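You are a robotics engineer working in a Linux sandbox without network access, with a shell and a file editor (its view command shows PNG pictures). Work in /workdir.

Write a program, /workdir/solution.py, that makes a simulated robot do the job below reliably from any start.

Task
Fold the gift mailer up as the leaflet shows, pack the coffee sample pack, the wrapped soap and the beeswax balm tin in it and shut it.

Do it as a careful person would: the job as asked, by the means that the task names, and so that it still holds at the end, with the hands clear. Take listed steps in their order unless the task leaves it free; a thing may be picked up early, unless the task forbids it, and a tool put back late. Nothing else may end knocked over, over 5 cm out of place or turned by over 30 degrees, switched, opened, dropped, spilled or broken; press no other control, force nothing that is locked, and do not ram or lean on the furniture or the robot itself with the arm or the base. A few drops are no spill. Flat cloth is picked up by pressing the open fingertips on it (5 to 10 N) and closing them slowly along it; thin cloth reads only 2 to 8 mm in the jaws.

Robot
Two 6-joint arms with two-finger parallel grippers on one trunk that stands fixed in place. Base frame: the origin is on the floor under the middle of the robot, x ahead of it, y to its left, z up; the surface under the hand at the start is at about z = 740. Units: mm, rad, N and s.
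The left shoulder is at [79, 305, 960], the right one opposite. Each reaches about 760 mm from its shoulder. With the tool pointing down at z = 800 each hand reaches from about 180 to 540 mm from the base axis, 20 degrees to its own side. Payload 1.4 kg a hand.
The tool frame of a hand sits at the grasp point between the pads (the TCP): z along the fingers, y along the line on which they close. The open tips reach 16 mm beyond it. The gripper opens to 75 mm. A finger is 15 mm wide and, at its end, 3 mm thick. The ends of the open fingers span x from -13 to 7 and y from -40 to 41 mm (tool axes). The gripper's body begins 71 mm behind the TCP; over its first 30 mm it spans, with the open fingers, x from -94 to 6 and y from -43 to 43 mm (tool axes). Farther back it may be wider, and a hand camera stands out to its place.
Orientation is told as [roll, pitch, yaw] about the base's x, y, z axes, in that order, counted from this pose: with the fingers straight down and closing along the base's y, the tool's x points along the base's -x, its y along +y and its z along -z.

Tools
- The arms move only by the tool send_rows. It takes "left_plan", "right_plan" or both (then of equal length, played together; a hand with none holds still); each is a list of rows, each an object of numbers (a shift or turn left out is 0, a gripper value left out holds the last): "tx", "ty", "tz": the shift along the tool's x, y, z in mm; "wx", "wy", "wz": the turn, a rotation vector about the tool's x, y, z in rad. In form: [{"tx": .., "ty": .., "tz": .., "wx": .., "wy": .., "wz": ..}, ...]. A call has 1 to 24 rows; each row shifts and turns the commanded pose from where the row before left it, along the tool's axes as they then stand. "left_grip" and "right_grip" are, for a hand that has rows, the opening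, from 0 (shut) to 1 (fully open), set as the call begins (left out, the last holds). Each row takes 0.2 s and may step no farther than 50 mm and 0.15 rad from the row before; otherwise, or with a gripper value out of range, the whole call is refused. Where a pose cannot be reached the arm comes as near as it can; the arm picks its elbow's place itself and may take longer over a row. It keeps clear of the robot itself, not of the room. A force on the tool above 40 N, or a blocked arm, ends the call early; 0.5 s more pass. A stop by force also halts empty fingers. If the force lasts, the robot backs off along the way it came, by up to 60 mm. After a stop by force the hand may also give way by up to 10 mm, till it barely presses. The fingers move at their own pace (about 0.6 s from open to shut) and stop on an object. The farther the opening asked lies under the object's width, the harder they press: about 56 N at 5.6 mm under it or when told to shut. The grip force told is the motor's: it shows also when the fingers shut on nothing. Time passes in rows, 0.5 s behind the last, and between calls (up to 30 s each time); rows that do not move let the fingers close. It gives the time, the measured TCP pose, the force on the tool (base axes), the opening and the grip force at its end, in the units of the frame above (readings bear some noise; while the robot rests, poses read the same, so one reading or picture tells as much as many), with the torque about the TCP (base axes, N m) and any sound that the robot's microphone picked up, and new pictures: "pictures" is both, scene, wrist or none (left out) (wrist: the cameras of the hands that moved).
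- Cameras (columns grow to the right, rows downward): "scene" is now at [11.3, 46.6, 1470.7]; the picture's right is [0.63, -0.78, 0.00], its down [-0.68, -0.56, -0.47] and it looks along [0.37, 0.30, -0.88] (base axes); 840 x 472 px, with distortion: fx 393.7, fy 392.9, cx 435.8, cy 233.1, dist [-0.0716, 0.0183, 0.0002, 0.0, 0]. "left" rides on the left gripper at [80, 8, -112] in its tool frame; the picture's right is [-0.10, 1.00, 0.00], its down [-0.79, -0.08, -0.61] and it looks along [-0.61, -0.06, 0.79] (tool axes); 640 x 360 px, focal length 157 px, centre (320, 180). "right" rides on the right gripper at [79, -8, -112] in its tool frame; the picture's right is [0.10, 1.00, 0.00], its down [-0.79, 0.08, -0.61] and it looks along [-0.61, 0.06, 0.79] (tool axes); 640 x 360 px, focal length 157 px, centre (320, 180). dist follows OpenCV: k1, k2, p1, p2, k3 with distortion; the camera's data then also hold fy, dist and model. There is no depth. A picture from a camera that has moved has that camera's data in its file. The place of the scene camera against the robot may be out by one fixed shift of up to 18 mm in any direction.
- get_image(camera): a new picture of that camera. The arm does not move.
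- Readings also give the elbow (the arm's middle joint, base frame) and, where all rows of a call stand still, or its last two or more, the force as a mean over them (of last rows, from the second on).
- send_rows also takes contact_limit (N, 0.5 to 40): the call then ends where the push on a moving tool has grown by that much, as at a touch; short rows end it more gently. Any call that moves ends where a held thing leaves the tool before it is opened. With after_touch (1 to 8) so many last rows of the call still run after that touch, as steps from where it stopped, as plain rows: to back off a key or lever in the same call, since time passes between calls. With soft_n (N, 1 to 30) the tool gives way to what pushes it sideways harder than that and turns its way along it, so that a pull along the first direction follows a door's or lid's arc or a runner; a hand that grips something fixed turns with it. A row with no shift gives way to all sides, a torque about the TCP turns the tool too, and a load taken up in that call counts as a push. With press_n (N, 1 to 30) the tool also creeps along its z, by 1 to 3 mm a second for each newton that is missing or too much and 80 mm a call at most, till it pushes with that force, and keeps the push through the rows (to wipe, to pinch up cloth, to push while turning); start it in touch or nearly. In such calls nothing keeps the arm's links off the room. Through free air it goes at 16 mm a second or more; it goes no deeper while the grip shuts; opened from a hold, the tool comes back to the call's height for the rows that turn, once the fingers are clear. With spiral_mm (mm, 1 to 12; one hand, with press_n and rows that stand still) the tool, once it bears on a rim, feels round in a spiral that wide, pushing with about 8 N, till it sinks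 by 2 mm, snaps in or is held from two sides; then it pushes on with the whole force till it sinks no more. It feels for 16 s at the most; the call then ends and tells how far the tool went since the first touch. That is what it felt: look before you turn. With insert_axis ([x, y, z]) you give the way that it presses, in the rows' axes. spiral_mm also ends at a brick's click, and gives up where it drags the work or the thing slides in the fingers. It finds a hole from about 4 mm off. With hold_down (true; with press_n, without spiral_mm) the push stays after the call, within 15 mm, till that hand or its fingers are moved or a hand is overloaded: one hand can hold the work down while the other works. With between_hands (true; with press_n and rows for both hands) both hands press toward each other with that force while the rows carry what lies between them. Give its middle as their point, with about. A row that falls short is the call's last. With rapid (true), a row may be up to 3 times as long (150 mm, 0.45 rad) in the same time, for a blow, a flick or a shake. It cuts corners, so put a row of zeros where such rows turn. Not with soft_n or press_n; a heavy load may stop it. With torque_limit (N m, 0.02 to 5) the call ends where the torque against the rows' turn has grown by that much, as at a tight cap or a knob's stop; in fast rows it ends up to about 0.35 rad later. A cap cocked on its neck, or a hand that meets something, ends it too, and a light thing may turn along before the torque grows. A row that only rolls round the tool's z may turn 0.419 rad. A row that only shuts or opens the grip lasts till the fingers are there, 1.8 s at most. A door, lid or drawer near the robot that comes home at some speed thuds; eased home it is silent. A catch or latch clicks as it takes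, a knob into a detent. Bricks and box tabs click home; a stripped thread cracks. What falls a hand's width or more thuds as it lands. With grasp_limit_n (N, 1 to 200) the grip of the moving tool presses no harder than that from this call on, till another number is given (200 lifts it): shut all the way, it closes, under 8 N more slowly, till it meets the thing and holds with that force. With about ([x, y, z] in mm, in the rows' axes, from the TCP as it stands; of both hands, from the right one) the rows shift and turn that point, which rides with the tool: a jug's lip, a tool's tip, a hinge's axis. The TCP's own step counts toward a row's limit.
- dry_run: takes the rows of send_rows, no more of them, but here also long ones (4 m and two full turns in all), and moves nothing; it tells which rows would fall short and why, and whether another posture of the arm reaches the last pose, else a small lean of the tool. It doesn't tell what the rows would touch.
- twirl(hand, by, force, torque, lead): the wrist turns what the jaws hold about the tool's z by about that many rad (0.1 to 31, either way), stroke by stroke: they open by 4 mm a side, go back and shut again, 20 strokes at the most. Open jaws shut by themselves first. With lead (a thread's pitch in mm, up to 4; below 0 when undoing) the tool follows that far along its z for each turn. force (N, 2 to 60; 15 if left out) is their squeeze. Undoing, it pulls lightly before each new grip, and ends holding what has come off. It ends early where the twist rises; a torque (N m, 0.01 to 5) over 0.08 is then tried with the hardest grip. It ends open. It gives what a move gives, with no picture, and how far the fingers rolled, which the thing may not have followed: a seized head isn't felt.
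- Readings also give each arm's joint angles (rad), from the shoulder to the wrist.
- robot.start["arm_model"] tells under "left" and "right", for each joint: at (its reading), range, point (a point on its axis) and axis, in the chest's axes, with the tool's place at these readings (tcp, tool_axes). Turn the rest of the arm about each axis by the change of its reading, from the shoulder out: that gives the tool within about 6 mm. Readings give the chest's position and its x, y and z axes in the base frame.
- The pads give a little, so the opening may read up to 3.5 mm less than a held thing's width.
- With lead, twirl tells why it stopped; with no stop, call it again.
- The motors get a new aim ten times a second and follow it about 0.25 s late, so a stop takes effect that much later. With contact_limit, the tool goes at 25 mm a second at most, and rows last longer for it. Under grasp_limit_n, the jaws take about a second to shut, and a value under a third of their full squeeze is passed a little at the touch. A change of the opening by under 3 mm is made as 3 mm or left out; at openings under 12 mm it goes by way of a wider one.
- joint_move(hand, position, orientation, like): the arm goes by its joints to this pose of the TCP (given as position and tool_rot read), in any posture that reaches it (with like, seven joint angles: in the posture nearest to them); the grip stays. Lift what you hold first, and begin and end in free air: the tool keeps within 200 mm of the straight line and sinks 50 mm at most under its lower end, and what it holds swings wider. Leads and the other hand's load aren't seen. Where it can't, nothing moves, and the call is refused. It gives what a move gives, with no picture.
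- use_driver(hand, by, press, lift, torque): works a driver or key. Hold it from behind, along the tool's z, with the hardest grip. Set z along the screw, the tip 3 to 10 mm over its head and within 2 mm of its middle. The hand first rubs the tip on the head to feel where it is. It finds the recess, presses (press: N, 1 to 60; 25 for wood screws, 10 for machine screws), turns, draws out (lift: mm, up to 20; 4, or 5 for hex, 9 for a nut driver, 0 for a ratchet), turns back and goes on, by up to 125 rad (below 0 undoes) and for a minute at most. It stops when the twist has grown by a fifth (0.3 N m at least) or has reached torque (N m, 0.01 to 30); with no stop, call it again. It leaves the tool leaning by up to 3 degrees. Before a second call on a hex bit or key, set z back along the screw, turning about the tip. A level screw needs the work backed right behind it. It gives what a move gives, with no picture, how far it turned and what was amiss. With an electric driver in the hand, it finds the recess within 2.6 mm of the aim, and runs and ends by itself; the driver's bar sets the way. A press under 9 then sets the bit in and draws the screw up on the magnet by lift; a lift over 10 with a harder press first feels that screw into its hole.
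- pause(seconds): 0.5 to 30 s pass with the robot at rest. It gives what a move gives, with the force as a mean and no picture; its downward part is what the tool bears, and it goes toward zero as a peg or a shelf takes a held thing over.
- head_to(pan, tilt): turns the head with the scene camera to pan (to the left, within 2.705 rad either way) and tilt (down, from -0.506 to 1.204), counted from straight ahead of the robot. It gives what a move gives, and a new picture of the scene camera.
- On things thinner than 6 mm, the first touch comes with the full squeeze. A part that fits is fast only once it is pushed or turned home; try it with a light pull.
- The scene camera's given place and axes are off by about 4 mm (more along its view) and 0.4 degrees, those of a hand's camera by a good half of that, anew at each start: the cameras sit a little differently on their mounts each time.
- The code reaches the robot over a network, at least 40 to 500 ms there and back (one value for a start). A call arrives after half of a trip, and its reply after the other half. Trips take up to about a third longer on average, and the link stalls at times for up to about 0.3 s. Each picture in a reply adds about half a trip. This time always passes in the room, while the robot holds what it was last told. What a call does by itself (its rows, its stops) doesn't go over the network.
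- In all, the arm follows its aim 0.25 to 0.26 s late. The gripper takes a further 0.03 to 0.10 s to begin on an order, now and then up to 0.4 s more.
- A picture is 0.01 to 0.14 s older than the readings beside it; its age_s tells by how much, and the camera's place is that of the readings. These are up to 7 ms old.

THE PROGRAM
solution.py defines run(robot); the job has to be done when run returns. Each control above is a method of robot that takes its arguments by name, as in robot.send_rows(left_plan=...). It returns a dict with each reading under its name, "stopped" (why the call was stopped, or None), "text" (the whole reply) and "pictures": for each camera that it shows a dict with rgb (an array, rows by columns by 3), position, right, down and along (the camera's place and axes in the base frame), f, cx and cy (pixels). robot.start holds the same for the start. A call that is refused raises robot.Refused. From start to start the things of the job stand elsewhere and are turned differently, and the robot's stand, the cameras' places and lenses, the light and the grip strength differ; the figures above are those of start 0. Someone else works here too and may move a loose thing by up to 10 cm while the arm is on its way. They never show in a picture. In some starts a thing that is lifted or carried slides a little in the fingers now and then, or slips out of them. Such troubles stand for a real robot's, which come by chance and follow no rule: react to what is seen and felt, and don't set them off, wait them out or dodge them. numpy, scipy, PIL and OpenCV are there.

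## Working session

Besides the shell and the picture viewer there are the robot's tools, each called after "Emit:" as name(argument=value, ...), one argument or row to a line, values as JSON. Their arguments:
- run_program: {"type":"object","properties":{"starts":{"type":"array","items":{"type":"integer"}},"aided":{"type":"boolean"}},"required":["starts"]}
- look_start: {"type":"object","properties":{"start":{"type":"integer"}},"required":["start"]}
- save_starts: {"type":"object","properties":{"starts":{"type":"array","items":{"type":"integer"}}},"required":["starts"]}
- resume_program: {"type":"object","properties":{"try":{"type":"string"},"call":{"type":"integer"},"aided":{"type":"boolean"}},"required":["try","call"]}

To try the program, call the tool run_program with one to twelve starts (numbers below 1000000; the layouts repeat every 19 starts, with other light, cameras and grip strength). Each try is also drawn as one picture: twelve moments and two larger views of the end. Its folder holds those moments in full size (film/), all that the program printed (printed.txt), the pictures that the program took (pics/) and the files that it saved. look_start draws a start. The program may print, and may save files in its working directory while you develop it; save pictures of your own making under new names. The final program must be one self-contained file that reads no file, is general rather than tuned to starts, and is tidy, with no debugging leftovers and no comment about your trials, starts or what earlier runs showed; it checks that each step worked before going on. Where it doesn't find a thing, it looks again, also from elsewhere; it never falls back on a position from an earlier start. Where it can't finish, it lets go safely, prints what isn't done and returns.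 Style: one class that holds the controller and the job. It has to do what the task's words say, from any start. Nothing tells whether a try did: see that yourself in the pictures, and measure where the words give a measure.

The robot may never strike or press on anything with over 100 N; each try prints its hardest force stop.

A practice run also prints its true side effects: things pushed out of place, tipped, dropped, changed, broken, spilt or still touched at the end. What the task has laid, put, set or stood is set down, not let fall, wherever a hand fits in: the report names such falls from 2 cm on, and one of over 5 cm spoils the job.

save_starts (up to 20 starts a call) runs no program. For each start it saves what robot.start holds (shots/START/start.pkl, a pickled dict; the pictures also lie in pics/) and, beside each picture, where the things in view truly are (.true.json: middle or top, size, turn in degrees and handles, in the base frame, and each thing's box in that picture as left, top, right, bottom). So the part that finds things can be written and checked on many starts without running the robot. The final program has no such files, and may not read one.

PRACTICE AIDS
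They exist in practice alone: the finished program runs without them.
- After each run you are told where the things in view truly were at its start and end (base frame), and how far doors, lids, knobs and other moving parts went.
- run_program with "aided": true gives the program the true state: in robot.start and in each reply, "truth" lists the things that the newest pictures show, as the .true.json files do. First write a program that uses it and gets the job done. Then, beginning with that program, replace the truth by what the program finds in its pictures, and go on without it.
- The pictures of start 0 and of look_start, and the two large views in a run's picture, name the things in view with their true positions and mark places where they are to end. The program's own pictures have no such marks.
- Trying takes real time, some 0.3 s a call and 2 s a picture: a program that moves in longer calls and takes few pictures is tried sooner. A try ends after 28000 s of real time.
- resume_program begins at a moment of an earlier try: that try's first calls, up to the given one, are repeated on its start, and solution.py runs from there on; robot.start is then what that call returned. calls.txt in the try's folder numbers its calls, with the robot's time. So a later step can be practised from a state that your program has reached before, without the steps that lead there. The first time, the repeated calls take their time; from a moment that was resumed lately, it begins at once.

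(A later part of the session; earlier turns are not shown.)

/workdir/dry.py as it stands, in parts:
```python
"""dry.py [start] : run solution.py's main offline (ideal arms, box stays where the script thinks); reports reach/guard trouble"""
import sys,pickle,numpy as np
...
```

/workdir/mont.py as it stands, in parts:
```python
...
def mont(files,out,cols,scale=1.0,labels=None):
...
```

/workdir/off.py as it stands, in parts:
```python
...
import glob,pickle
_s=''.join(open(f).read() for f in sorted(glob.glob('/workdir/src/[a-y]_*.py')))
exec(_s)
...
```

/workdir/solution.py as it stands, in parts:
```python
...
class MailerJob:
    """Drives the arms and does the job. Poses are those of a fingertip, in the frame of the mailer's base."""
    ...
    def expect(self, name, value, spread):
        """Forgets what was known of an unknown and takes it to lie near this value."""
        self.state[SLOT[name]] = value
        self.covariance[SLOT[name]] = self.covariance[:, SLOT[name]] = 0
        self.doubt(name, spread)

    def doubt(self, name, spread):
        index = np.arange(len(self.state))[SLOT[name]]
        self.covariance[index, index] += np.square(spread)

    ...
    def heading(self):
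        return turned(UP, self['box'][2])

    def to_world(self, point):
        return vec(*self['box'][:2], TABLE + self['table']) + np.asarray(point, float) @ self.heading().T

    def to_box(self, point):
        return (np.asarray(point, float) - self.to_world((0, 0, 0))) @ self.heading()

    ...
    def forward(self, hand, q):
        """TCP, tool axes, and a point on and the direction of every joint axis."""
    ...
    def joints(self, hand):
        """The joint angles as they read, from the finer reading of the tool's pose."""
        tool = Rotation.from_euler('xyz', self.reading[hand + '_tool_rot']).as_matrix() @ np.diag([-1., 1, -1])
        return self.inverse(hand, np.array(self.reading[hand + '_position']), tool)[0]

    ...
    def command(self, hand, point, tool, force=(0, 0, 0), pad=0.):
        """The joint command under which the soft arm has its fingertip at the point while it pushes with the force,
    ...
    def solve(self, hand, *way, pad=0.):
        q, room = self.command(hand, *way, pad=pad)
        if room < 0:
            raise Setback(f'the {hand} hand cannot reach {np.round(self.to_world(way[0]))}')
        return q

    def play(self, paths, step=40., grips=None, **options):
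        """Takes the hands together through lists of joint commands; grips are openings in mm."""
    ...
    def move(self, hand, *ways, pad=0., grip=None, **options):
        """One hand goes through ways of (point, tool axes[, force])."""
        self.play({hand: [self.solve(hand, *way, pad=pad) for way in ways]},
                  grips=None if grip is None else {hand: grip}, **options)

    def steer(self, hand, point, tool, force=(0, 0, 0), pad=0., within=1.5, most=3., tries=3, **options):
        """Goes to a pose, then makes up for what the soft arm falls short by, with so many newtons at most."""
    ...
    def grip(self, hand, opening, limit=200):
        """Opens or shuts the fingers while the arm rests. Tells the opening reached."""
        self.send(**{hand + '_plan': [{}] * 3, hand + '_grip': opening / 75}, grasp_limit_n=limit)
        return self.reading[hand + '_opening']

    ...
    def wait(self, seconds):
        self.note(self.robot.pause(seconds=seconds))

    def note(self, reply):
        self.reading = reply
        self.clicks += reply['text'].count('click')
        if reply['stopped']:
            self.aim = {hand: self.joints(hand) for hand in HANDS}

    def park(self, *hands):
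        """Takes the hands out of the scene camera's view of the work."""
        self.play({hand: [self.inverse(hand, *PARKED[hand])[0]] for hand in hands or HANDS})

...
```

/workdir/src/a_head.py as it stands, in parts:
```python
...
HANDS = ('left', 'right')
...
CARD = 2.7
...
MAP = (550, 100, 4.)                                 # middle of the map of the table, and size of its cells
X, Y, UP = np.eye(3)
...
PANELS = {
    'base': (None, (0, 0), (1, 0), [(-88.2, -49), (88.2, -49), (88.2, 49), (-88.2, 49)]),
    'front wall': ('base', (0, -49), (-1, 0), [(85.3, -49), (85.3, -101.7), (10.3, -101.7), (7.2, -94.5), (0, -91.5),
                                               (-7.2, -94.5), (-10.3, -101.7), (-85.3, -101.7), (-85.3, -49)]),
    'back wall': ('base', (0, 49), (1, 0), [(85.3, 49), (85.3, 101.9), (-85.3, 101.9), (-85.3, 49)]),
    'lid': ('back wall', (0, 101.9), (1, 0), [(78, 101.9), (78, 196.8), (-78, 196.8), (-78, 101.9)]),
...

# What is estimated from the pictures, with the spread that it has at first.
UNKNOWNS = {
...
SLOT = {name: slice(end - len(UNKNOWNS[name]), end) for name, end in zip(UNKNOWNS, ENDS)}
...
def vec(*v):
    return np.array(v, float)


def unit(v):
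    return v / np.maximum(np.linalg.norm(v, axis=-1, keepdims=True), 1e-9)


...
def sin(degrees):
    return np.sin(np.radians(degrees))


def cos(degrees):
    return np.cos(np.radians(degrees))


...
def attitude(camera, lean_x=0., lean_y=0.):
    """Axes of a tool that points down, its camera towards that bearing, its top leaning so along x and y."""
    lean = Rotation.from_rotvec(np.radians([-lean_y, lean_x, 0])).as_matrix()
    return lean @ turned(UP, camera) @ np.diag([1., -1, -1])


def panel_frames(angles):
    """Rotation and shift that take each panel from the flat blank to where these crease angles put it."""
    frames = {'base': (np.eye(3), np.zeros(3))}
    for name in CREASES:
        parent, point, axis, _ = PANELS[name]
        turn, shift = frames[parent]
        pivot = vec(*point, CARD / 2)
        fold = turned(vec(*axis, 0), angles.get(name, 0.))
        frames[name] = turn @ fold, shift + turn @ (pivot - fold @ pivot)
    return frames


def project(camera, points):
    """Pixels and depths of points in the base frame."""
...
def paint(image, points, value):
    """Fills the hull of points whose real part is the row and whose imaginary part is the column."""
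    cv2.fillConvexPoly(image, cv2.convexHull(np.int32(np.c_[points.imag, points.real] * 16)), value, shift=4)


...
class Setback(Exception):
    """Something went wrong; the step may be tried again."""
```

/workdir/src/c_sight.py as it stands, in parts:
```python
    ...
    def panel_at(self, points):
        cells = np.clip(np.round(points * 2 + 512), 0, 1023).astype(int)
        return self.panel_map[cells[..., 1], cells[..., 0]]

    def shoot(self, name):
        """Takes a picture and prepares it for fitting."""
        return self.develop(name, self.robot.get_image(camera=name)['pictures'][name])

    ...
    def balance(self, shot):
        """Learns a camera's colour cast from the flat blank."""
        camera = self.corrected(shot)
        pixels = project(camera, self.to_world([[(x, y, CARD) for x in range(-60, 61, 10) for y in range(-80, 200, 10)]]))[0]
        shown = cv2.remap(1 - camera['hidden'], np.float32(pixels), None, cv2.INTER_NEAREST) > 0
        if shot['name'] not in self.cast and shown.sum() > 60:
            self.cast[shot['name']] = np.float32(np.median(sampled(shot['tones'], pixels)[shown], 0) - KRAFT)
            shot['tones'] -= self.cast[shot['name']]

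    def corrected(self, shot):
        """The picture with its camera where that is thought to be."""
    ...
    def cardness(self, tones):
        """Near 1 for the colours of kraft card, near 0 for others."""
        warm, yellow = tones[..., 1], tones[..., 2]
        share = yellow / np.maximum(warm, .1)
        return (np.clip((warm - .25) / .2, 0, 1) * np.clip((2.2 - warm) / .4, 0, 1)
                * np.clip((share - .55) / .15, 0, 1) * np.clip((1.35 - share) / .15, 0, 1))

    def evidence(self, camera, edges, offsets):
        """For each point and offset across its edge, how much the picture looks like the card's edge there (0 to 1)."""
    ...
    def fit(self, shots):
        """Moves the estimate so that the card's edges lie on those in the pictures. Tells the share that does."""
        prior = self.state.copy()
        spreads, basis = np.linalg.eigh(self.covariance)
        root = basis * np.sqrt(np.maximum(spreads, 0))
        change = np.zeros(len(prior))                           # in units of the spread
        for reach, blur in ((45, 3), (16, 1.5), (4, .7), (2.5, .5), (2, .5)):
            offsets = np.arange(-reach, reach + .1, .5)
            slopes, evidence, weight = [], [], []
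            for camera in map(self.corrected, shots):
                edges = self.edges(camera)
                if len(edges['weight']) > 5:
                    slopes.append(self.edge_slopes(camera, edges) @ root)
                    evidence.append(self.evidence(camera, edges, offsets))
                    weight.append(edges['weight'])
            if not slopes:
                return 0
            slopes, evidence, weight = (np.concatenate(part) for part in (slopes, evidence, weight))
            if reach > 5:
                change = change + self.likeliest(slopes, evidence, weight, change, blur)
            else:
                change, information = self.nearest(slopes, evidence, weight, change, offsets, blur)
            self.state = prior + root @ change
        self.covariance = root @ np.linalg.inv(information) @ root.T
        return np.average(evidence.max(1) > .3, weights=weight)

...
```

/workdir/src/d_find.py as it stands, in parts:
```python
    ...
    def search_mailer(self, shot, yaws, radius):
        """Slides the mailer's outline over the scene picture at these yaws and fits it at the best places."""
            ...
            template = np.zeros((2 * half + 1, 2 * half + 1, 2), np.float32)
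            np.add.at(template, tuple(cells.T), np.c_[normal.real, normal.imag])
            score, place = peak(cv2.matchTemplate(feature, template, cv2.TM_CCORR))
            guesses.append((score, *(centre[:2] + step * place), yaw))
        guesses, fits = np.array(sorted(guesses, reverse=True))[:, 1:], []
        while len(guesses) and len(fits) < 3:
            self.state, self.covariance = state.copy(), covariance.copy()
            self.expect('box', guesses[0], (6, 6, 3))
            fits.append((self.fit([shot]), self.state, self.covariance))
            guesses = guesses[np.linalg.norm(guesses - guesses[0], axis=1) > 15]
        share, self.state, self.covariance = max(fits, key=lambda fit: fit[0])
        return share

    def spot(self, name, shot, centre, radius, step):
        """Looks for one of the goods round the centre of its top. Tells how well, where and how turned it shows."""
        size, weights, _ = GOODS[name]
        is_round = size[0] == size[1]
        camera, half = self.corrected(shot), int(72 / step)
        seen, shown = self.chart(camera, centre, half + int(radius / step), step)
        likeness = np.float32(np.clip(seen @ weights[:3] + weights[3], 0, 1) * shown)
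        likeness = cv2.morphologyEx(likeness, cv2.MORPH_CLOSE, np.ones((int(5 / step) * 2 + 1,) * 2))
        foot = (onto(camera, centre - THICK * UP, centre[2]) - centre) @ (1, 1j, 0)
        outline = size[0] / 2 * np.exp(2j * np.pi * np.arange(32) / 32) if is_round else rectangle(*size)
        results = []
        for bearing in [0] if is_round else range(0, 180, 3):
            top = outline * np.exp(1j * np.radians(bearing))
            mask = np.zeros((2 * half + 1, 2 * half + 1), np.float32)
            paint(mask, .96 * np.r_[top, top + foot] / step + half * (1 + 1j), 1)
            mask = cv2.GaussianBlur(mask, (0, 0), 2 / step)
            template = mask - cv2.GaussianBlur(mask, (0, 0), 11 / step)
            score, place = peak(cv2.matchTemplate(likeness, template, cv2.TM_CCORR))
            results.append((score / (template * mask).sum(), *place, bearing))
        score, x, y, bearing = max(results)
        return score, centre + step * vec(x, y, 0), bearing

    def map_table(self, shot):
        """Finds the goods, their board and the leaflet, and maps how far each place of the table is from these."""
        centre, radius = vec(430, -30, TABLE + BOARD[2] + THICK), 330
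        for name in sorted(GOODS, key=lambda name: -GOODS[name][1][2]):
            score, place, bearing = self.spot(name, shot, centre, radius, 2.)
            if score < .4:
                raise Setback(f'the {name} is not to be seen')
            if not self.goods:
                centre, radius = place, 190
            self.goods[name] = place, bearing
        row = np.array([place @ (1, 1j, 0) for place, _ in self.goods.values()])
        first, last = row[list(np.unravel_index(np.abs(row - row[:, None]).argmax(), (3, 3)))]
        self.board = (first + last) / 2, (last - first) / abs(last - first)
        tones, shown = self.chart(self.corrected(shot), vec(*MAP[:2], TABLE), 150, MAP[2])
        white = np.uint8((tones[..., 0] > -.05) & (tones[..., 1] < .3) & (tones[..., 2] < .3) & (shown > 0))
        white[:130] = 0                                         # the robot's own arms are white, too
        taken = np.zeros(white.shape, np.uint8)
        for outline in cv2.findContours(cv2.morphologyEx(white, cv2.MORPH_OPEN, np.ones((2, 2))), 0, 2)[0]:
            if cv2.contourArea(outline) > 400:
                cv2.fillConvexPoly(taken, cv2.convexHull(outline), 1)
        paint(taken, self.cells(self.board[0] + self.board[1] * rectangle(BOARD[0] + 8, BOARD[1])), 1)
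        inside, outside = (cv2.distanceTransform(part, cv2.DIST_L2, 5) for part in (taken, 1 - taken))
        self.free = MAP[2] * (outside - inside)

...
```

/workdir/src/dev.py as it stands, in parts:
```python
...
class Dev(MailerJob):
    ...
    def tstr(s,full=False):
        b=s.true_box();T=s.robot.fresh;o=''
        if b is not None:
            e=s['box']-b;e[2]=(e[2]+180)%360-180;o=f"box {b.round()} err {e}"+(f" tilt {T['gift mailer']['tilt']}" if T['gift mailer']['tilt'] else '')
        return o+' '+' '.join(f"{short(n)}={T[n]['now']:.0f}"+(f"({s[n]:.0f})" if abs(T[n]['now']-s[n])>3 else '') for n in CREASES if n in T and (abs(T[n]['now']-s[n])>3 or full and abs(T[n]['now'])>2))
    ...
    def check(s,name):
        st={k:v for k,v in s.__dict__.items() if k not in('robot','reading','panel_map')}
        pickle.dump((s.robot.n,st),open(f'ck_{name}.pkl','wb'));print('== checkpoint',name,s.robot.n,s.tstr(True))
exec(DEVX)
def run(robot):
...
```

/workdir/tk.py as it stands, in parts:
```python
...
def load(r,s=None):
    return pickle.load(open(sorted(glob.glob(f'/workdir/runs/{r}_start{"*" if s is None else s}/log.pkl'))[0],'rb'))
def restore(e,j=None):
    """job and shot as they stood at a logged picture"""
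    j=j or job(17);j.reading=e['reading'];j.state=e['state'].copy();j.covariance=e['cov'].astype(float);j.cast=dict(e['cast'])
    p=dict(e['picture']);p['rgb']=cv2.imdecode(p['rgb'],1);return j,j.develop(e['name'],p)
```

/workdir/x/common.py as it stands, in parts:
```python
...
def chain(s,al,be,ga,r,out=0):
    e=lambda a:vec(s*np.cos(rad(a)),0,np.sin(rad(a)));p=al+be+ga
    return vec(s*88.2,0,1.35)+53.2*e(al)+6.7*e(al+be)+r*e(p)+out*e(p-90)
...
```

View /workdir/v/a.png

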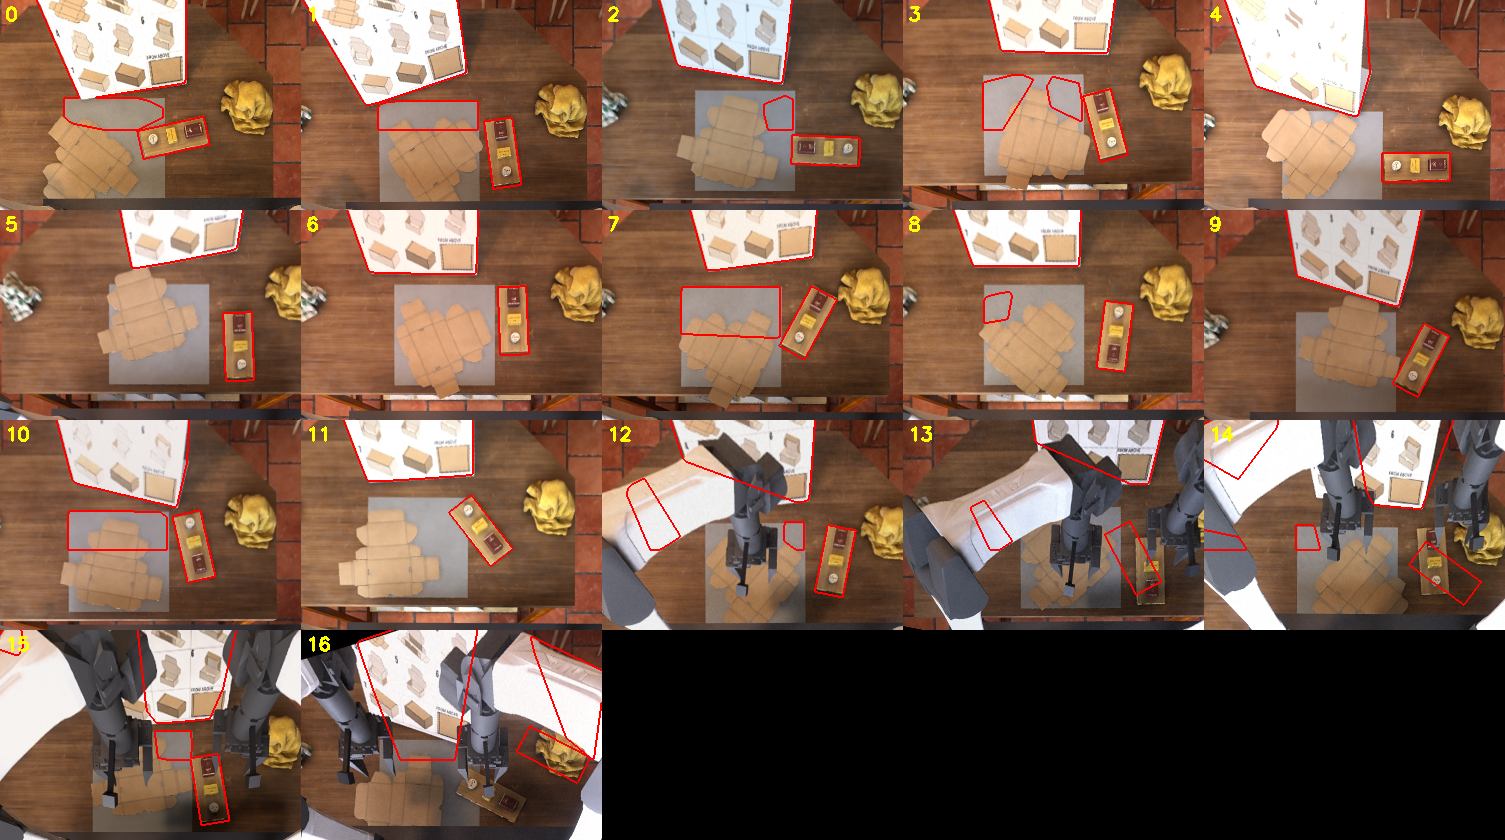

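```bash
cd /workdir && python - <<'EOF'
p='/workdir/src/d_find.py';s=open(p).read()
a=s.index("        white = np.uint8((tones");b=s.index("        paint(taken, self.cells")
s=s[:a]+'''        grey = (tones[..., 1:] < .3).all(2) & (shown > 0)
        grey[:130] = False                                      # the robot's own arms are white, too
        white = np.uint8(grey & (tones[..., 0] > np.percentile(np.r_[tones[grey, 0], .4], 85) - .2))
        taken = np.zeros(white.shape, np.uint8)
        for outline in cv2.findContours(cv2.morphologyEx(white, cv2.MORPH_OPEN, np.ones((2, 2))), 0, 2)[0]:
            if cv2.contourArea(outline) > 1500:
                cv2.fillConvexPoly(taken, cv2.convexHull(outline), 1)
'''+s[b:]
s=s.replace("if score < .4:","if score < .6:")
s=s.replace('''            fits.append((self.fit([shot]), self.state, self.covariance))''','''            fits.append((*self.fit([shot]), self.state, self.covariance))''')
s=s.replace('''        share, self.state, self.covariance = max(fits, key=lambda fit: fit[0])
''','''        _, share, self.state, self.covariance = max(fits, key=lambda fit: fit[0])
''')
s=s.replace('''    def spot(self''','''    def look(self, *cameras, shift=1.5):
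        """Brings the estimate up to date; shift is how far the mailer may have been moved since the last look."""
        shots = [self.shoot(name) for name in cameras]
        for name in HANDS:
            self.doubt(name, .15)
        if self.explain(shots, (shift, 20)) < .6:
            raise Setback('the mailer does not show where it should be')
        for shot in shots:
            self.balance(shot)
        return shots

    def explain(self, shots, shifts):
        """Fits the pictures, with ever more doubt about the mailer's place. Tells the share of edges that match."""
        state, covariance = self.state, self.covariance
        for shift in shifts:
            self.state, self.covariance = state.copy(), covariance.copy()
            self.doubt('box', (shift, shift, shift / 2))
            share = self.fit(shots)[1]
            if share >= .6:
                return share
        self.state, self.covariance = state, covariance
        return share

    def reconsider(self, shots, creases):
        """Tries other angles for the creases, together and one by one, and keeps those that match the pictures best."""
        best = self.state.copy(), self.covariance.copy()
        record = self.fit(shots)[0] + 1
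        fitted = self.state, self.covariance
        for group in [creases] + [[crease] for crease in creases if len(creases) > 1]:
            state, covariance = best
            for angle in (4, 22, 40, 58, 76, 94):
                self.state, self.covariance = state.copy(), covariance.copy()
                for crease in group:
                    self.expect(crease, angle, 8)
                prior = self.state.copy(), self.covariance.copy()
                support = self.fit(shots)[0]
                if support > record:
                    record, best, fitted = support, prior, (self.state, self.covariance)
        self.state, self.covariance = fitted

    def survey(self, creases=()):
        """Parks the hands and finds out from the scene camera where the mailer is and how these creases stand."""
        self.park()
        shot = self.shoot('scene')
        self.doubt('box', (12, 12, 6))
        if creases:
            self.reconsider([shot], creases)
        if self.explain([shot], (1, 20)) < .6:
            if self.search_mailer(shot, self['box'][2] + np.arange(-180, 180, 4), 200) < .6:
                raise Setback('the mailer is not to be seen')
            if creases:
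                self.reconsider([shot], creases)
        return shot

    def spot(self''')
open(p,'w').write(s)
p='/workdir/src/c_sight.py';s=open(p).read()
s=s.replace('''        """Moves the estimate so that the card's edges lie on those in the pictures. Tells the share that does."""''','''        """Moves the estimate so that the card's edges lie on those in the pictures.
        Tells how much they speak for it, and the share of the edges that match."""''')
s=s.replace("                return 0\n            slopes, evidence","                return 0, 0\n            slopes, evidence")
s=s.replace("        return np.average(evidence.max(1) > .3, weights=weight)","""        matches = evidence.max(1)
        return weight @ (np.minimum(matches, .6) - .3) - change @ change / 8, np.average(matches > .3, weights=weight)""")
s=s.replace('''        return (np.clip((warm - .25) / .2, 0, 1) * np.clip((2.2 - warm) / .4, 0, 1)
                * np.clip((share - .55) / .15, 0, 1) * np.clip((1.35 - share) / .15, 0, 1))''','''        return (np.clip((warm - .15) / .2, 0, 1) * np.clip((2.2 - warm) / .4, 0, 1)
                * np.clip((share - .5) / .15, 0, 1) * np.clip((1.35 - share) / .15, 0, 1))''')
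s=s.replace("if shot['name'] not in self.cast and shown.sum() > 60:","if shot['name'] not in self.cast and shown.sum() > 60 and self['back wall'] < 30:")
open(p,'w').write(s)
p='/workdir/src/a_head.py';s=open(p).read()
s=s.replace('''def panel_frames(angles):''','''def facing(side, outward, forward):
    """Axes of a tool whose camera is at the mailer's front and whose top leans so to that side and to the front."""
    return attitude(270, side * outward, -forward)


def hands(side):
    """The hand that works on that side of the mailer (1: right, -1: left), and the other one."""
    return HANDS[::-side]


def panel_frames(angles):''')
s=s.replace('''# What is estimated from''','''# Poses (x, y, yaw) of the mailer at which the arms reach all that a stage needs: the best one, the least and the most.
STATIONS = {'walls': ((375, 180, 8), (335, 170, 0), (385, 230, 16)),
            'sides': ((400, 212, -84), (370, 200, -90), (415, 245, -80)),
            'packing': ((400, 110, -78), (380, 100, -84), (410, 190, -74))}

# What is estimated from''')
open(p,'w').write(s)
EOF
cat > src/f_place.py <<'EOF'

    # ---- Bringing the mailer to where it can be worked on

    def footprint(self):
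        """Points of the mailer's edges as seen from above, as complex numbers in its own frame."""
        frames, rim = list(self.frames().values()), self.rim[::3]
        return np.array([frames[int(panel)][0][:, :2] @ (x, y) + frames[int(panel)][1]
                         for x, y, _, _, panel, _ in rim]) @ (1, 1j, 0)

    def clearance(self, poses, points):
        """How far these points of the mailer stay from the other things on the table, for each of its poses."""
        places = poses[..., :1] + 1j * poses[..., 1:2] + points * np.exp(1j * np.radians(poses[..., 2:]))
        cells = self.cells(places)
        return self.free[tuple(np.clip(np.round(part), 0, 300).astype(int) for part in (cells.real, cells.imag))].min(-1)

    def station(self, stage, worksites):
        """The pose for a stage that is nearest to its best one while the mailer and the worksites round it are free."""
        best, least, most = np.array(STATIONS[stage], float)
        poses = np.stack(np.meshgrid(*np.linspace(least, most, 11).T), -1).reshape(-1, 3)
        room = self.clearance(poses, np.r_[self.footprint(), worksites])
        return poses[np.argmax(np.minimum(room, 25) - .1 * np.linalg.norm((poses - best) * (1, 1, 3), axis=1))]

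    def route(self, goal):
        """Poses by way of which the mailer gets to the goal, with a detour where it would brush something."""
        start, points = self['box'], self.footprint()
        turn = (goal[2] - start[2] + 180) % 360 - 180
        middle = complex(points.real.max() + points.real.min(), points.imag.max() + points.imag.min()) / 2
        first, last = (complex(x, y) + middle * np.exp(1j * np.radians(yaw)) for x, y, yaw in (start, goal))
        shares = np.linspace(0, 1, 41)
        ticks = np.arange(-150, 151, 15)
        detours = (ticks[:, None] + 1j * ticks).reshape(-1, 1)
        options = []
        for delay in (0, .15):
            yaws = start[2] + turn * np.clip((shares - delay) / (1 - 2 * delay), 0, 1)
            places = first + (last - first) * shares + detours * np.minimum(np.minimum(shares, 1 - shares) / .15, 1)
            places -= middle * np.exp(1j * np.radians(yaws))
            options.append(np.stack(np.broadcast_arrays(places.real, places.imag, yaws), -1))
        options = np.concatenate(options)
        cramped = (np.maximum(22 - self.clearance(options, points), 0) ** 2).mean(1)
        astray = (np.maximum(330 - options[..., 0], 0) + np.maximum(options[..., 1] - 290, 0)).mean(1)
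        length = np.linalg.norm(np.diff(options[..., :2], axis=1), axis=2).sum(1)
        return options[np.argmin(cramped + .2 * astray + .03 * length)]

    def bring(self, stage, worksites=()):
        goal = self.station(stage, np.array(worksites))
        for _ in range(8):
            error = self['box'] - goal
            if np.hypot(*error[:2]) < 14 and abs((error[2] + 180) % 360 - 180) < 5:
                return
            if self['front wall'] > 60:
                self.carry(self.route(goal))
            else:
                self.drag(self.route(goal))
            self.survey()
        raise Setback('the mailer does not get to where it is worked on')

    def along(self, poses, make):
        """What make() gives with the mailer at each of these poses."""
        here, results = self['box'], []
        try:
            for pose in poses:
                self.state[SLOT['box']] = pose
                results.append(make())
        finally:
            self.state[SLOT['box']] = here
        return results

    def polar(self, hand, point):
        """Distance and bearing, in the mailer's axes, of a point from an arm's foot."""
        offset = point - self.to_box(self.chain[hand]['points'][0])
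        return np.hypot(*offset[:2]), np.degrees(np.arctan2(offset[1], offset[0]))

    def reaching(self, hand, point, aside):
        """Axes of a tool that leans back as far as its reach demands, its camera aside or towards the arm's foot."""
        distance, bearing = self.polar(hand, point)
        lean = np.clip((distance - 420) / 5, 5, 45 if aside else 30)
        camera = 180 if not aside else 90 if hand == 'left' else -90
        return attitude(bearing + camera, -lean * cos(bearing), -lean * sin(bearing))

    def drag_points(self, poses):
        """Two flat spots of the blank, far apart, which the hands reach at all these poses. None where there are none."""
        flat = [index for index, (turn, _) in enumerate(self.frames().values()) if turn[2, 2] > .997]
        grid = np.array([(x, y) for x in range(-180, 181, 30) for y in range(-75, 230, 30)], float)
        around = grid[:, None] + [(-13, -13), (-13, 13), (13, -13), (13, 13), (0, 0)]
        options = {hand: [] for hand in HANDS}
        for point in np.c_[grid, np.full(len(grid), CARD)][np.isin(self.panel_at(around), flat).all(1)]:
            places = np.array(self.along(poses, lambda: self.to_world(point)))
            for hand, side in zip(HANDS, (1, -1)):
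                if places[:, 0].min() < 275 or side * (places[:, 1].mean() - poses[:, 1].mean()) < -40:
                    continue
                reach = max(self.along(poses, lambda: self.polar(hand, point)[0]))
                commands, rooms = zip(*self.along(poses, lambda: self.command(
                    hand, point, self.reaching(hand, point, reach > 570), (0, 0, -6))))
                if min(rooms) > 4:
                    worth = side * places[:, 1].mean() - .5 * max(reach - 520, 0) - .3 * abs(places[:, 0].mean() - 380)
                    options[hand].append((worth, point, reach > 570, commands))
        pairs = [(left, right) for left in options['left'] for right in options['right']
                 if 130 < np.linalg.norm(left[1] - right[1]) < 290]
        for pair in sorted(pairs, key=lambda pair: -pair[0][0] - pair[1][0]):
            if min(map(self.arm_gap, pair[0][3], pair[1][3])) > 30:
                return {hand: option[1:3] for hand, option in zip(HANDS, pair)}

    def drag(self, route):
        """Slides the flat blank along the first part of a route, with a fingertip of each hand pressed on it."""
        for most in (65, 40, 20):
            run = np.cumsum(np.linalg.norm(np.diff(route, axis=0) * (.25, .25, 1), axis=1))
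            poses = route[:2 + np.searchsorted(run, run[-1] / np.ceil(run[-1] / most) - .01)]
            spots = self.drag_points(poses[np.linspace(0, len(poses) - 1, 4).astype(int)])
            if spots:
                break
        else:
            raise Setback('the hands do not both reach the blank')

        def way(hand, height=0., force=(0, 0, 0)):
            point, aside = spots[hand]
            return point + height * UP, self.reaching(hand, point, aside), force

        self.play({hand: [self.solve(hand, *way(hand, height)) for height in (170, 90)] for hand in HANDS},
                  grips={hand: 0 for hand in HANDS})
        self.look(*HANDS, 'scene')
        poses = poses + np.linspace(self['box'] - poses[0], (0, 0, 0), len(poses))
        self.play({hand: [self.solve(hand, *way(hand, 5))] for hand in HANDS}, step=25)
        self.play({hand: [self.solve(hand, *way(hand, 0, -6 * UP))] for hand in HANDS}, step=8)
        poses = poses[np.linspace(0, len(poses) - 1, 10).round().astype(int)]
        paths = {}
        for hand in HANDS:
            headings = unit(np.gradient(self.along(poses, lambda: self.to_world(spots[hand][0])), axis=0))
            friction = iter(3.6 * headings)
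            paths[hand] = self.along(poses, lambda: self.solve(hand, *way(hand, 0, next(friction) @ self.heading() - 6 * UP)))
        self.play(paths, step=15)
        self.state[SLOT['box']] = poses[-1]
        self.play({hand: [self.solve(hand, *way(hand, height)) for height in (4, 70)] for hand in HANDS}, step=20)

    def carry(self, route):
        """Takes the mailer by its front wall and slides it along a route."""
        def way(height=0.):
            angle = self['front wall']
            return arc(-35, -1, angle, 24) + height * UP, attitude(180, 0, angle - 90)

        self.move('left', way(190), way(90), grip=40)
        self.look('left')
        self.move('left', way(45))
        self.steer('left', *way(), within=3)
        self.grip('left', 0, 25)
        self.wait(.8)
        if not 1 < self.reading['left_opening'] < 6:
            raise Setback('the front wall is not in the fingers')
        poses = route[::3].tolist() + [route[-1]]
        self.play({'left': self.along(poses, lambda: self.solve('left', *way(3)))}, step=25)
        self.state[SLOT['box']] = route[-1]
        self.move('left', way())
        self.grip('left', 40)
        self.move('left', way(60), way(190))
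EOF
python - <<'EOF'
p='/workdir/src/a_head.py';s=open(p).read()
s=s.replace('''def panel_frames(angles):''','''def arc(x, end, angle, radius):
    """A point of the front (end -1) or back wall (end 1), so far from its crease, when it is raised to this angle."""
    return vec(x, end * (49 + radius * cos(angle)), CARD / 2 + radius * sin(angle))


def panel_frames(angles):''')
open(p,'w').write(s)
EOF
cat > src/g_fold.py <<'EOF'

    # ---- Folding the tray

    def hold(self, hand, point, tool, force=(0, 0, -16)):
        """Presses a fingertip on the mailer to keep it in place."""
        self.move(hand, (point + (0, -70, 170), tool), (point + 90 * UP, tool), grip=0)
        self.look(hand)
        self.move(hand, (point + 18 * UP, tool))
        self.move(hand, (point + 2 * UP, tool), (point, tool, -4 * UP), (point, tool, force), step=8)

    def unhold(self, hand, point, tool):
        self.move(hand, (point, tool, -4 * UP), (point + 5 * UP, tool), (point + 90 * UP, tool),
                  (point + (0, -70, 170), tool), step=25)

    def prise(self, crease, x):
        """Lifts a flap off the table: one fingertip presses on its crease, the other grips its edge and rocks it up."""
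        (_, y), (end, _) = PANELS[crease][1:3]
        width = max(end * (v - y) for _, v in PANELS[crease][3])
        point, opening = vec(x, y - 7 * end, CARD), width + 15

        def tool(lean):
            return attitude(180, 0, -end * lean)

        pad = -end * opening / 2
        self.move('left', (point + 90 * UP, tool(-3)), pad=pad, grip=opening, grasp_limit_n=200)
        self.look('left')
        self.steer('left', point + 8 * UP, tool(-3), pad=pad, step=25)
        self.move('left', (point + 2 * UP, tool(-3)), (point, tool(-3), -15 * UP), pad=pad, step=8)
        self.grip('left', 0, 18)
        self.wait(.6)
        if not width - 6 < self.reading['left_opening'] < width + 11:
            raise Setback(f'the edge of the {crease} is not in the fingers')
        pad = -end * self.reading['left_opening'] / 2
        point = vec(*self.tip('left', pad)[:2], CARD)
        self.expect(crease, 21, 8)
        self.move('left', *[(point, tool(lean), -18 * UP) for lean in np.linspace(0, 48, 15)], pad=pad)
        self.wait(4)
        self.move('left', (point + UP, tool(48)), pad=pad, grip=72, grasp_limit_n=200)
        self.move('left', (point + 30 * UP, tool(48)), (point + 90 * UP, tool(0)), pad=pad)
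        self.look('left', shift=5)

    def raise_walls(self):
        """The right hand folds the front wall over and keeps it down while the left hand does so with the back wall."""
        def way(end, angle, radius, lean, push=0., height=0.):
            return (arc(-30 * end, end, angle, radius) + height * UP, attitude(180, 0, end * lean),
                    push * vec(0, -end * sin(angle), cos(angle)))

        def front(*values):
            return [way(-1, *value) for value in values]

        def back(*values):
            return [way(1, *value) for value in values]

        holder = vec(-15, 10, CARD), attitude(180, -5, 35)
        self.hold('left', *holder)
        self.move('right', *front((3, 75, 45, 0, 70)), grip=0)
        self.look('right')
        self.steer('right', *way(-1, 3, 75, 45), step=25, within=2)
        self.expect('front wall', 140, 4)
        self.move('right', *front((6, 47, 45), (20, 44, 45, 1), (40, 43, 45, 2), (60, 43, 45, 2.5), (80, 43, 45, 3),
                                  (100, 43, 48, 4), (120, 43, 52, 4.5), (135, 43, 56, 5)), step=15)
        point, tool, _ = way(-1, 139, 42, 58)
        self.move('right', (point, tool, (0, 3, -6)), (point, tool, (0, 4, -11)), step=10)
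        self.unhold('left', *holder)
        for ear in ('left front ear', 'right front ear'):
            self.expect(ear, -8, 5)
        self.move('left', *back((1, 218, 42, 0, 70)), grip=0)
        self.look('left', shift=4)
        self.steer('left', *way(1, 1, 218, 45), step=25, within=2)
        self.move('left', *back((1.5, 189, 45), (10, 185, 45), (30, 178, 45, .5), (50, 172, 45, .7), (70, 166, 45, 1)),
                  step=25)
        self.wait(2)
        self.move('left', *back((50, 172, 45, .5), (30, 178, 50), (3, 170, 60)), step=25)
        self.move('left', *back((4, 100, 60), (7, 42, 60, .5)), step=20)
        self.move('left', *back((25, 42, 60, 1.5), (45, 42, 60, 2.5), (60, 42, 55, 3), (80, 42, 45, 3.5),
                                (100, 42, 40, 4.5), (120, 42, 35, 5), (135, 42, 35, 6), (140, 42, 35, 8)), step=15)
        self.wait(8)
        self.move('left', *back((125, 42, 35, 3), (100, 42, 40, 1), (70, 42, 45), (55, 60, 45), (45, 120, 45)), step=25)
        self.move('right', *front((135, 42, 56, 4), (110, 43, 50, 1.5), (65, 43, 45), (65, 110, 45)), step=25)
        for crease, angle in (('front wall', 82), ('back wall', 78), ('left front ear', 0), ('right front ear', 0)):
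            self.expect(crease, angle, 5)
        for crease in ('lid', 'tuck flap'):
            self.doubt(crease, 3)
EOF
cat > src/y_job.py <<'EOF'

    # ---- The job

    def get_ready(self):
        self.park()
        self.note(self.robot.head_to(pan=.25, tilt=1.05))
        shot = self.shoot('scene')
        self.expect('box', (380, 180, 0), 1)
        if self.search_mailer(shot, np.arange(-180, 180, 4), 300) < .6:
            raise Setback('the mailer is not to be seen')
        self.balance(shot)
        self.map_table(shot)

    def withdraw(self):
        """Lets go of whatever the hands touch and takes them up and away."""
        for hand in HANDS:
            tip, tool, opening = self.tip(hand), self.tool(hand), self.reading[hand + '_opening']
            self.play({hand: [self.joints(hand)]}, step=15)
            if self.reading[hand + '_grip_force'] > 3 and opening > 1:
                self.grip(hand, min(opening + 16, 75))
            out = tip - 70 * tool[:, 2] + 10 * UP
            commands = [self.command(hand, point, tool) for point in (out, vec(*out[:2], max(out[2], 190)))]
            path = [q for q, room in commands if room > 0]
            if path and tip[2] < 220:
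                self.play({hand: path}, step=25)

    def attempt(self, what, stage, action, least):
        """Does a step till its creases stand at these angles at least."""
        for _ in range(4):
            try:
                self.bring(stage)
                action()
            except Setback as setback:
                print(f'Trying again to {what}: {setback}.')
                self.withdraw()
            self.survey(list(least))
            if all(self[crease] > angle for crease, angle in least.items()):
                return
        raise Setback(f'could not {what}')

    def steps(self):
        yield 'prise up the front wall', 'walls', lambda: self.prise('front wall', -30), {'front wall': 11}
        yield 'prise up the tuck flap', 'walls', lambda: self.prise('tuck flap', -20), {'tuck flap': 15}
        yield 'raise the walls', 'walls', self.raise_walls, {'front wall': 70, 'back wall': 70}
EOF
cat > y/run.py <<'EOF'
def _look(s,*c,**k):
    try: return MailerJob.look(s,*c,**k)
    finally: print(' look',s.robot.n,*[x[0] for x in c],f'{s.share:.2f}',s.tstr())
def _survey(s,*a):
    try: return MailerJob.survey(s,*a)
    finally:
        d=max(np.linalg.norm(s.forward(h,s.joints(h))[0]-s.forward(h,s.aim[h])[0]) for h in HANDS)
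        print(' survey',s.robot.n,f'{s.share:.2f}',s.tstr(True),f'DRIFT {d:.0f}' if d>12 else '')
def _explain(s,*a): s.share=MailerJob.explain(s,*a);return s.share
def _solve(s,hand,*way,pad=0.):
    s.robot.ways.append((s.stage,s.robot.n,hand,way,pad));return MailerJob.solve(s,hand,*way,pad=pad)
Dev.look=_look;Dev.survey=_survey;Dev.explain=_explain;Dev.solve=_solve;Dev.share=0;Dev.done=-1
def main(j):
    try:
        if j.done<0: j.get_ready();j.done=0
        for i,st in enumerate(j.steps()):
            if i<j.done or i>=STOP: continue
            j.stage=st[0];j.attempt(*st);j.done=i+1;j.check(str(i+1))
    except Setback as e: print('NOT DONE',e)
EOF
cat > mk.py <<'EOF'
"""mk.py exp.py STOP [run ckname] -> dev solution.py"""
import sys,glob,base64,pickle
s=''.join(open(f).read() for f in sorted(glob.glob('src/[a-y]_*.py')))
st=''
if len(sys.argv)>3:
    f=glob.glob(f'runs/{sys.argv[3]}*/ck_{sys.argv[4]}.pkl')[0];b=open(f,'rb').read();st=base64.b64encode(b).decode();print(f.split('/')[1],'call',pickle.loads(b)[0])
open('solution.py','w').write(s+f'\nSTOP={sys.argv[2]}\nSTATE={st!r}\n'+open('src/dev.py').read().replace('exec(DEVX)',open(sys.argv[1]).read()))
compile(open('solution.py').read(),'solution.py','exec')
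EOF
cat > t17.py <<'EOF'
from tk import *
ims=[]
for s in range(12):
    L=load('080',s);j,sh=restore(L[0]);j.state=L[1]['state'].copy() if len(L)>2 else j.state
    if s==5: j.search_mailer(sh,np.arange(-180,180,4),300)
    j.balance(sh);j.map_table(sh);t0=time.time()
    G=vec(*MAP[:2],740)+(np.arange(-150,151)*4)[:,None,None]*X+(np.arange(-150,151)*4)[:,None]*Y
    im=cv2.remap(sh['rgb'][...,::-1].copy(),np.float32(project(j.corrected(sh),G)[0]),None,1);im[np.abs(j.free)<5]=(0,0,255)
    g=j.station('walls',np.array([]));pts=j.footprint();o=[]
    for k in range(6):
        route=j.route(g)
        if k==0:
            for p in route[::2]:
                c=j.cells(complex(*p[:2])+pts*np.exp(1j*np.radians(p[2])));im[c.real.astype(int),c.imag.astype(int)]=(0,255,0)
            o.append(f'goal {g} clear {j.clearance(route,pts)[[0,-1]]} min {j.clearance(route,pts).min():.0f}')
        for most in (65,40,20):
            run=np.cumsum(np.linalg.norm(np.diff(route,axis=0)*(.25,.25,1),axis=1));poses=route[:2+np.searchsorted(run,run[-1]/np.ceil(run[-1]/most)-.01)]
            sp=j.drag_points(poses[np.linspace(0,len(poses)-1,4).astype(int)])
            if sp: break
        o.append(f"{most} {poses[-1].round()}"+('' if sp else 'NONE'));j.state[:3]=poses[-1]
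        if len(poses)==41: break
    print(s,*o,round(time.time()-t0,1));ims.append(im[::-1,::-1][60:270].copy())
mont(ims,'v/a.png',4,1.2,list(range(19)))
EOF
python t17.py
```

```text
0 goal [340. 230.  16.] clear [47.2 -8. ] min -8 65 [340. 230.  16.] 0.7
1 goal [375. 182.   8.] clear [20.  67.1] min 20 65 [324. 207. -92.] 65 [349. 190. -39.] 65 [375. 182.   8.] 1.0
2 goal [375. 182.   8.] clear [ 52.  116.8] min 48 65 [361. 183. -48.] 65 [375. 182.   8.] 0.9
3 goal [375. 182.   8.] clear [ 20.  143.8] min 20 65 [432. 199. 111.] 65 [410. 176.  57.] 65 [375. 182.   8.] 1.0
4 goal [335. 218.  16.] clear [ 4.  24.8] min 4 65 [327. 268. -10.] 65 [335. 218.  16.] 0.7
5 goal [375. 182.   8.] clear [  4. 184.] min 4 65 [394. 129. -39.] 65 [375. 182.   8.] 0.7
6 goal [375. 182.   8.] clear [ 36. 152.] min 36 65 [382. 174. -99.] 65 [373. 173. -45.] 65 [375. 182.   8.] 1.3
7 goal [375. 182.   8.] clear [28.  98.4] min 28 65 [375. 182.   8.] 0.3
8 goal [375. 182.   8.] clear [ 99.2 149.6] min 72 65 [370. 208. -82.] 65 [360. 193. -37.] 65 [375. 182.   8.] 1.3
9 goal [375. 182.   8.] clear [-5.6 95.1] min -6 65 [366. 209. -75.] 65 [360. 181. -33.] 65 [375. 182.   8.] 1.0
10 goal [375. 182.   8.] clear [98.3 95.9] min 59 65 [349. 210. -46.] 65 [375. 182.   8.] 0.9
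11 goal [375. 182.   8.] clear [120.   67.1] min 31 65 [366. 238. -42.] 65 [375. 182.   8.] 0.7
```

```bash
cd /workdir && python mk.py y/run.py 3
```

```text
(no output)
```

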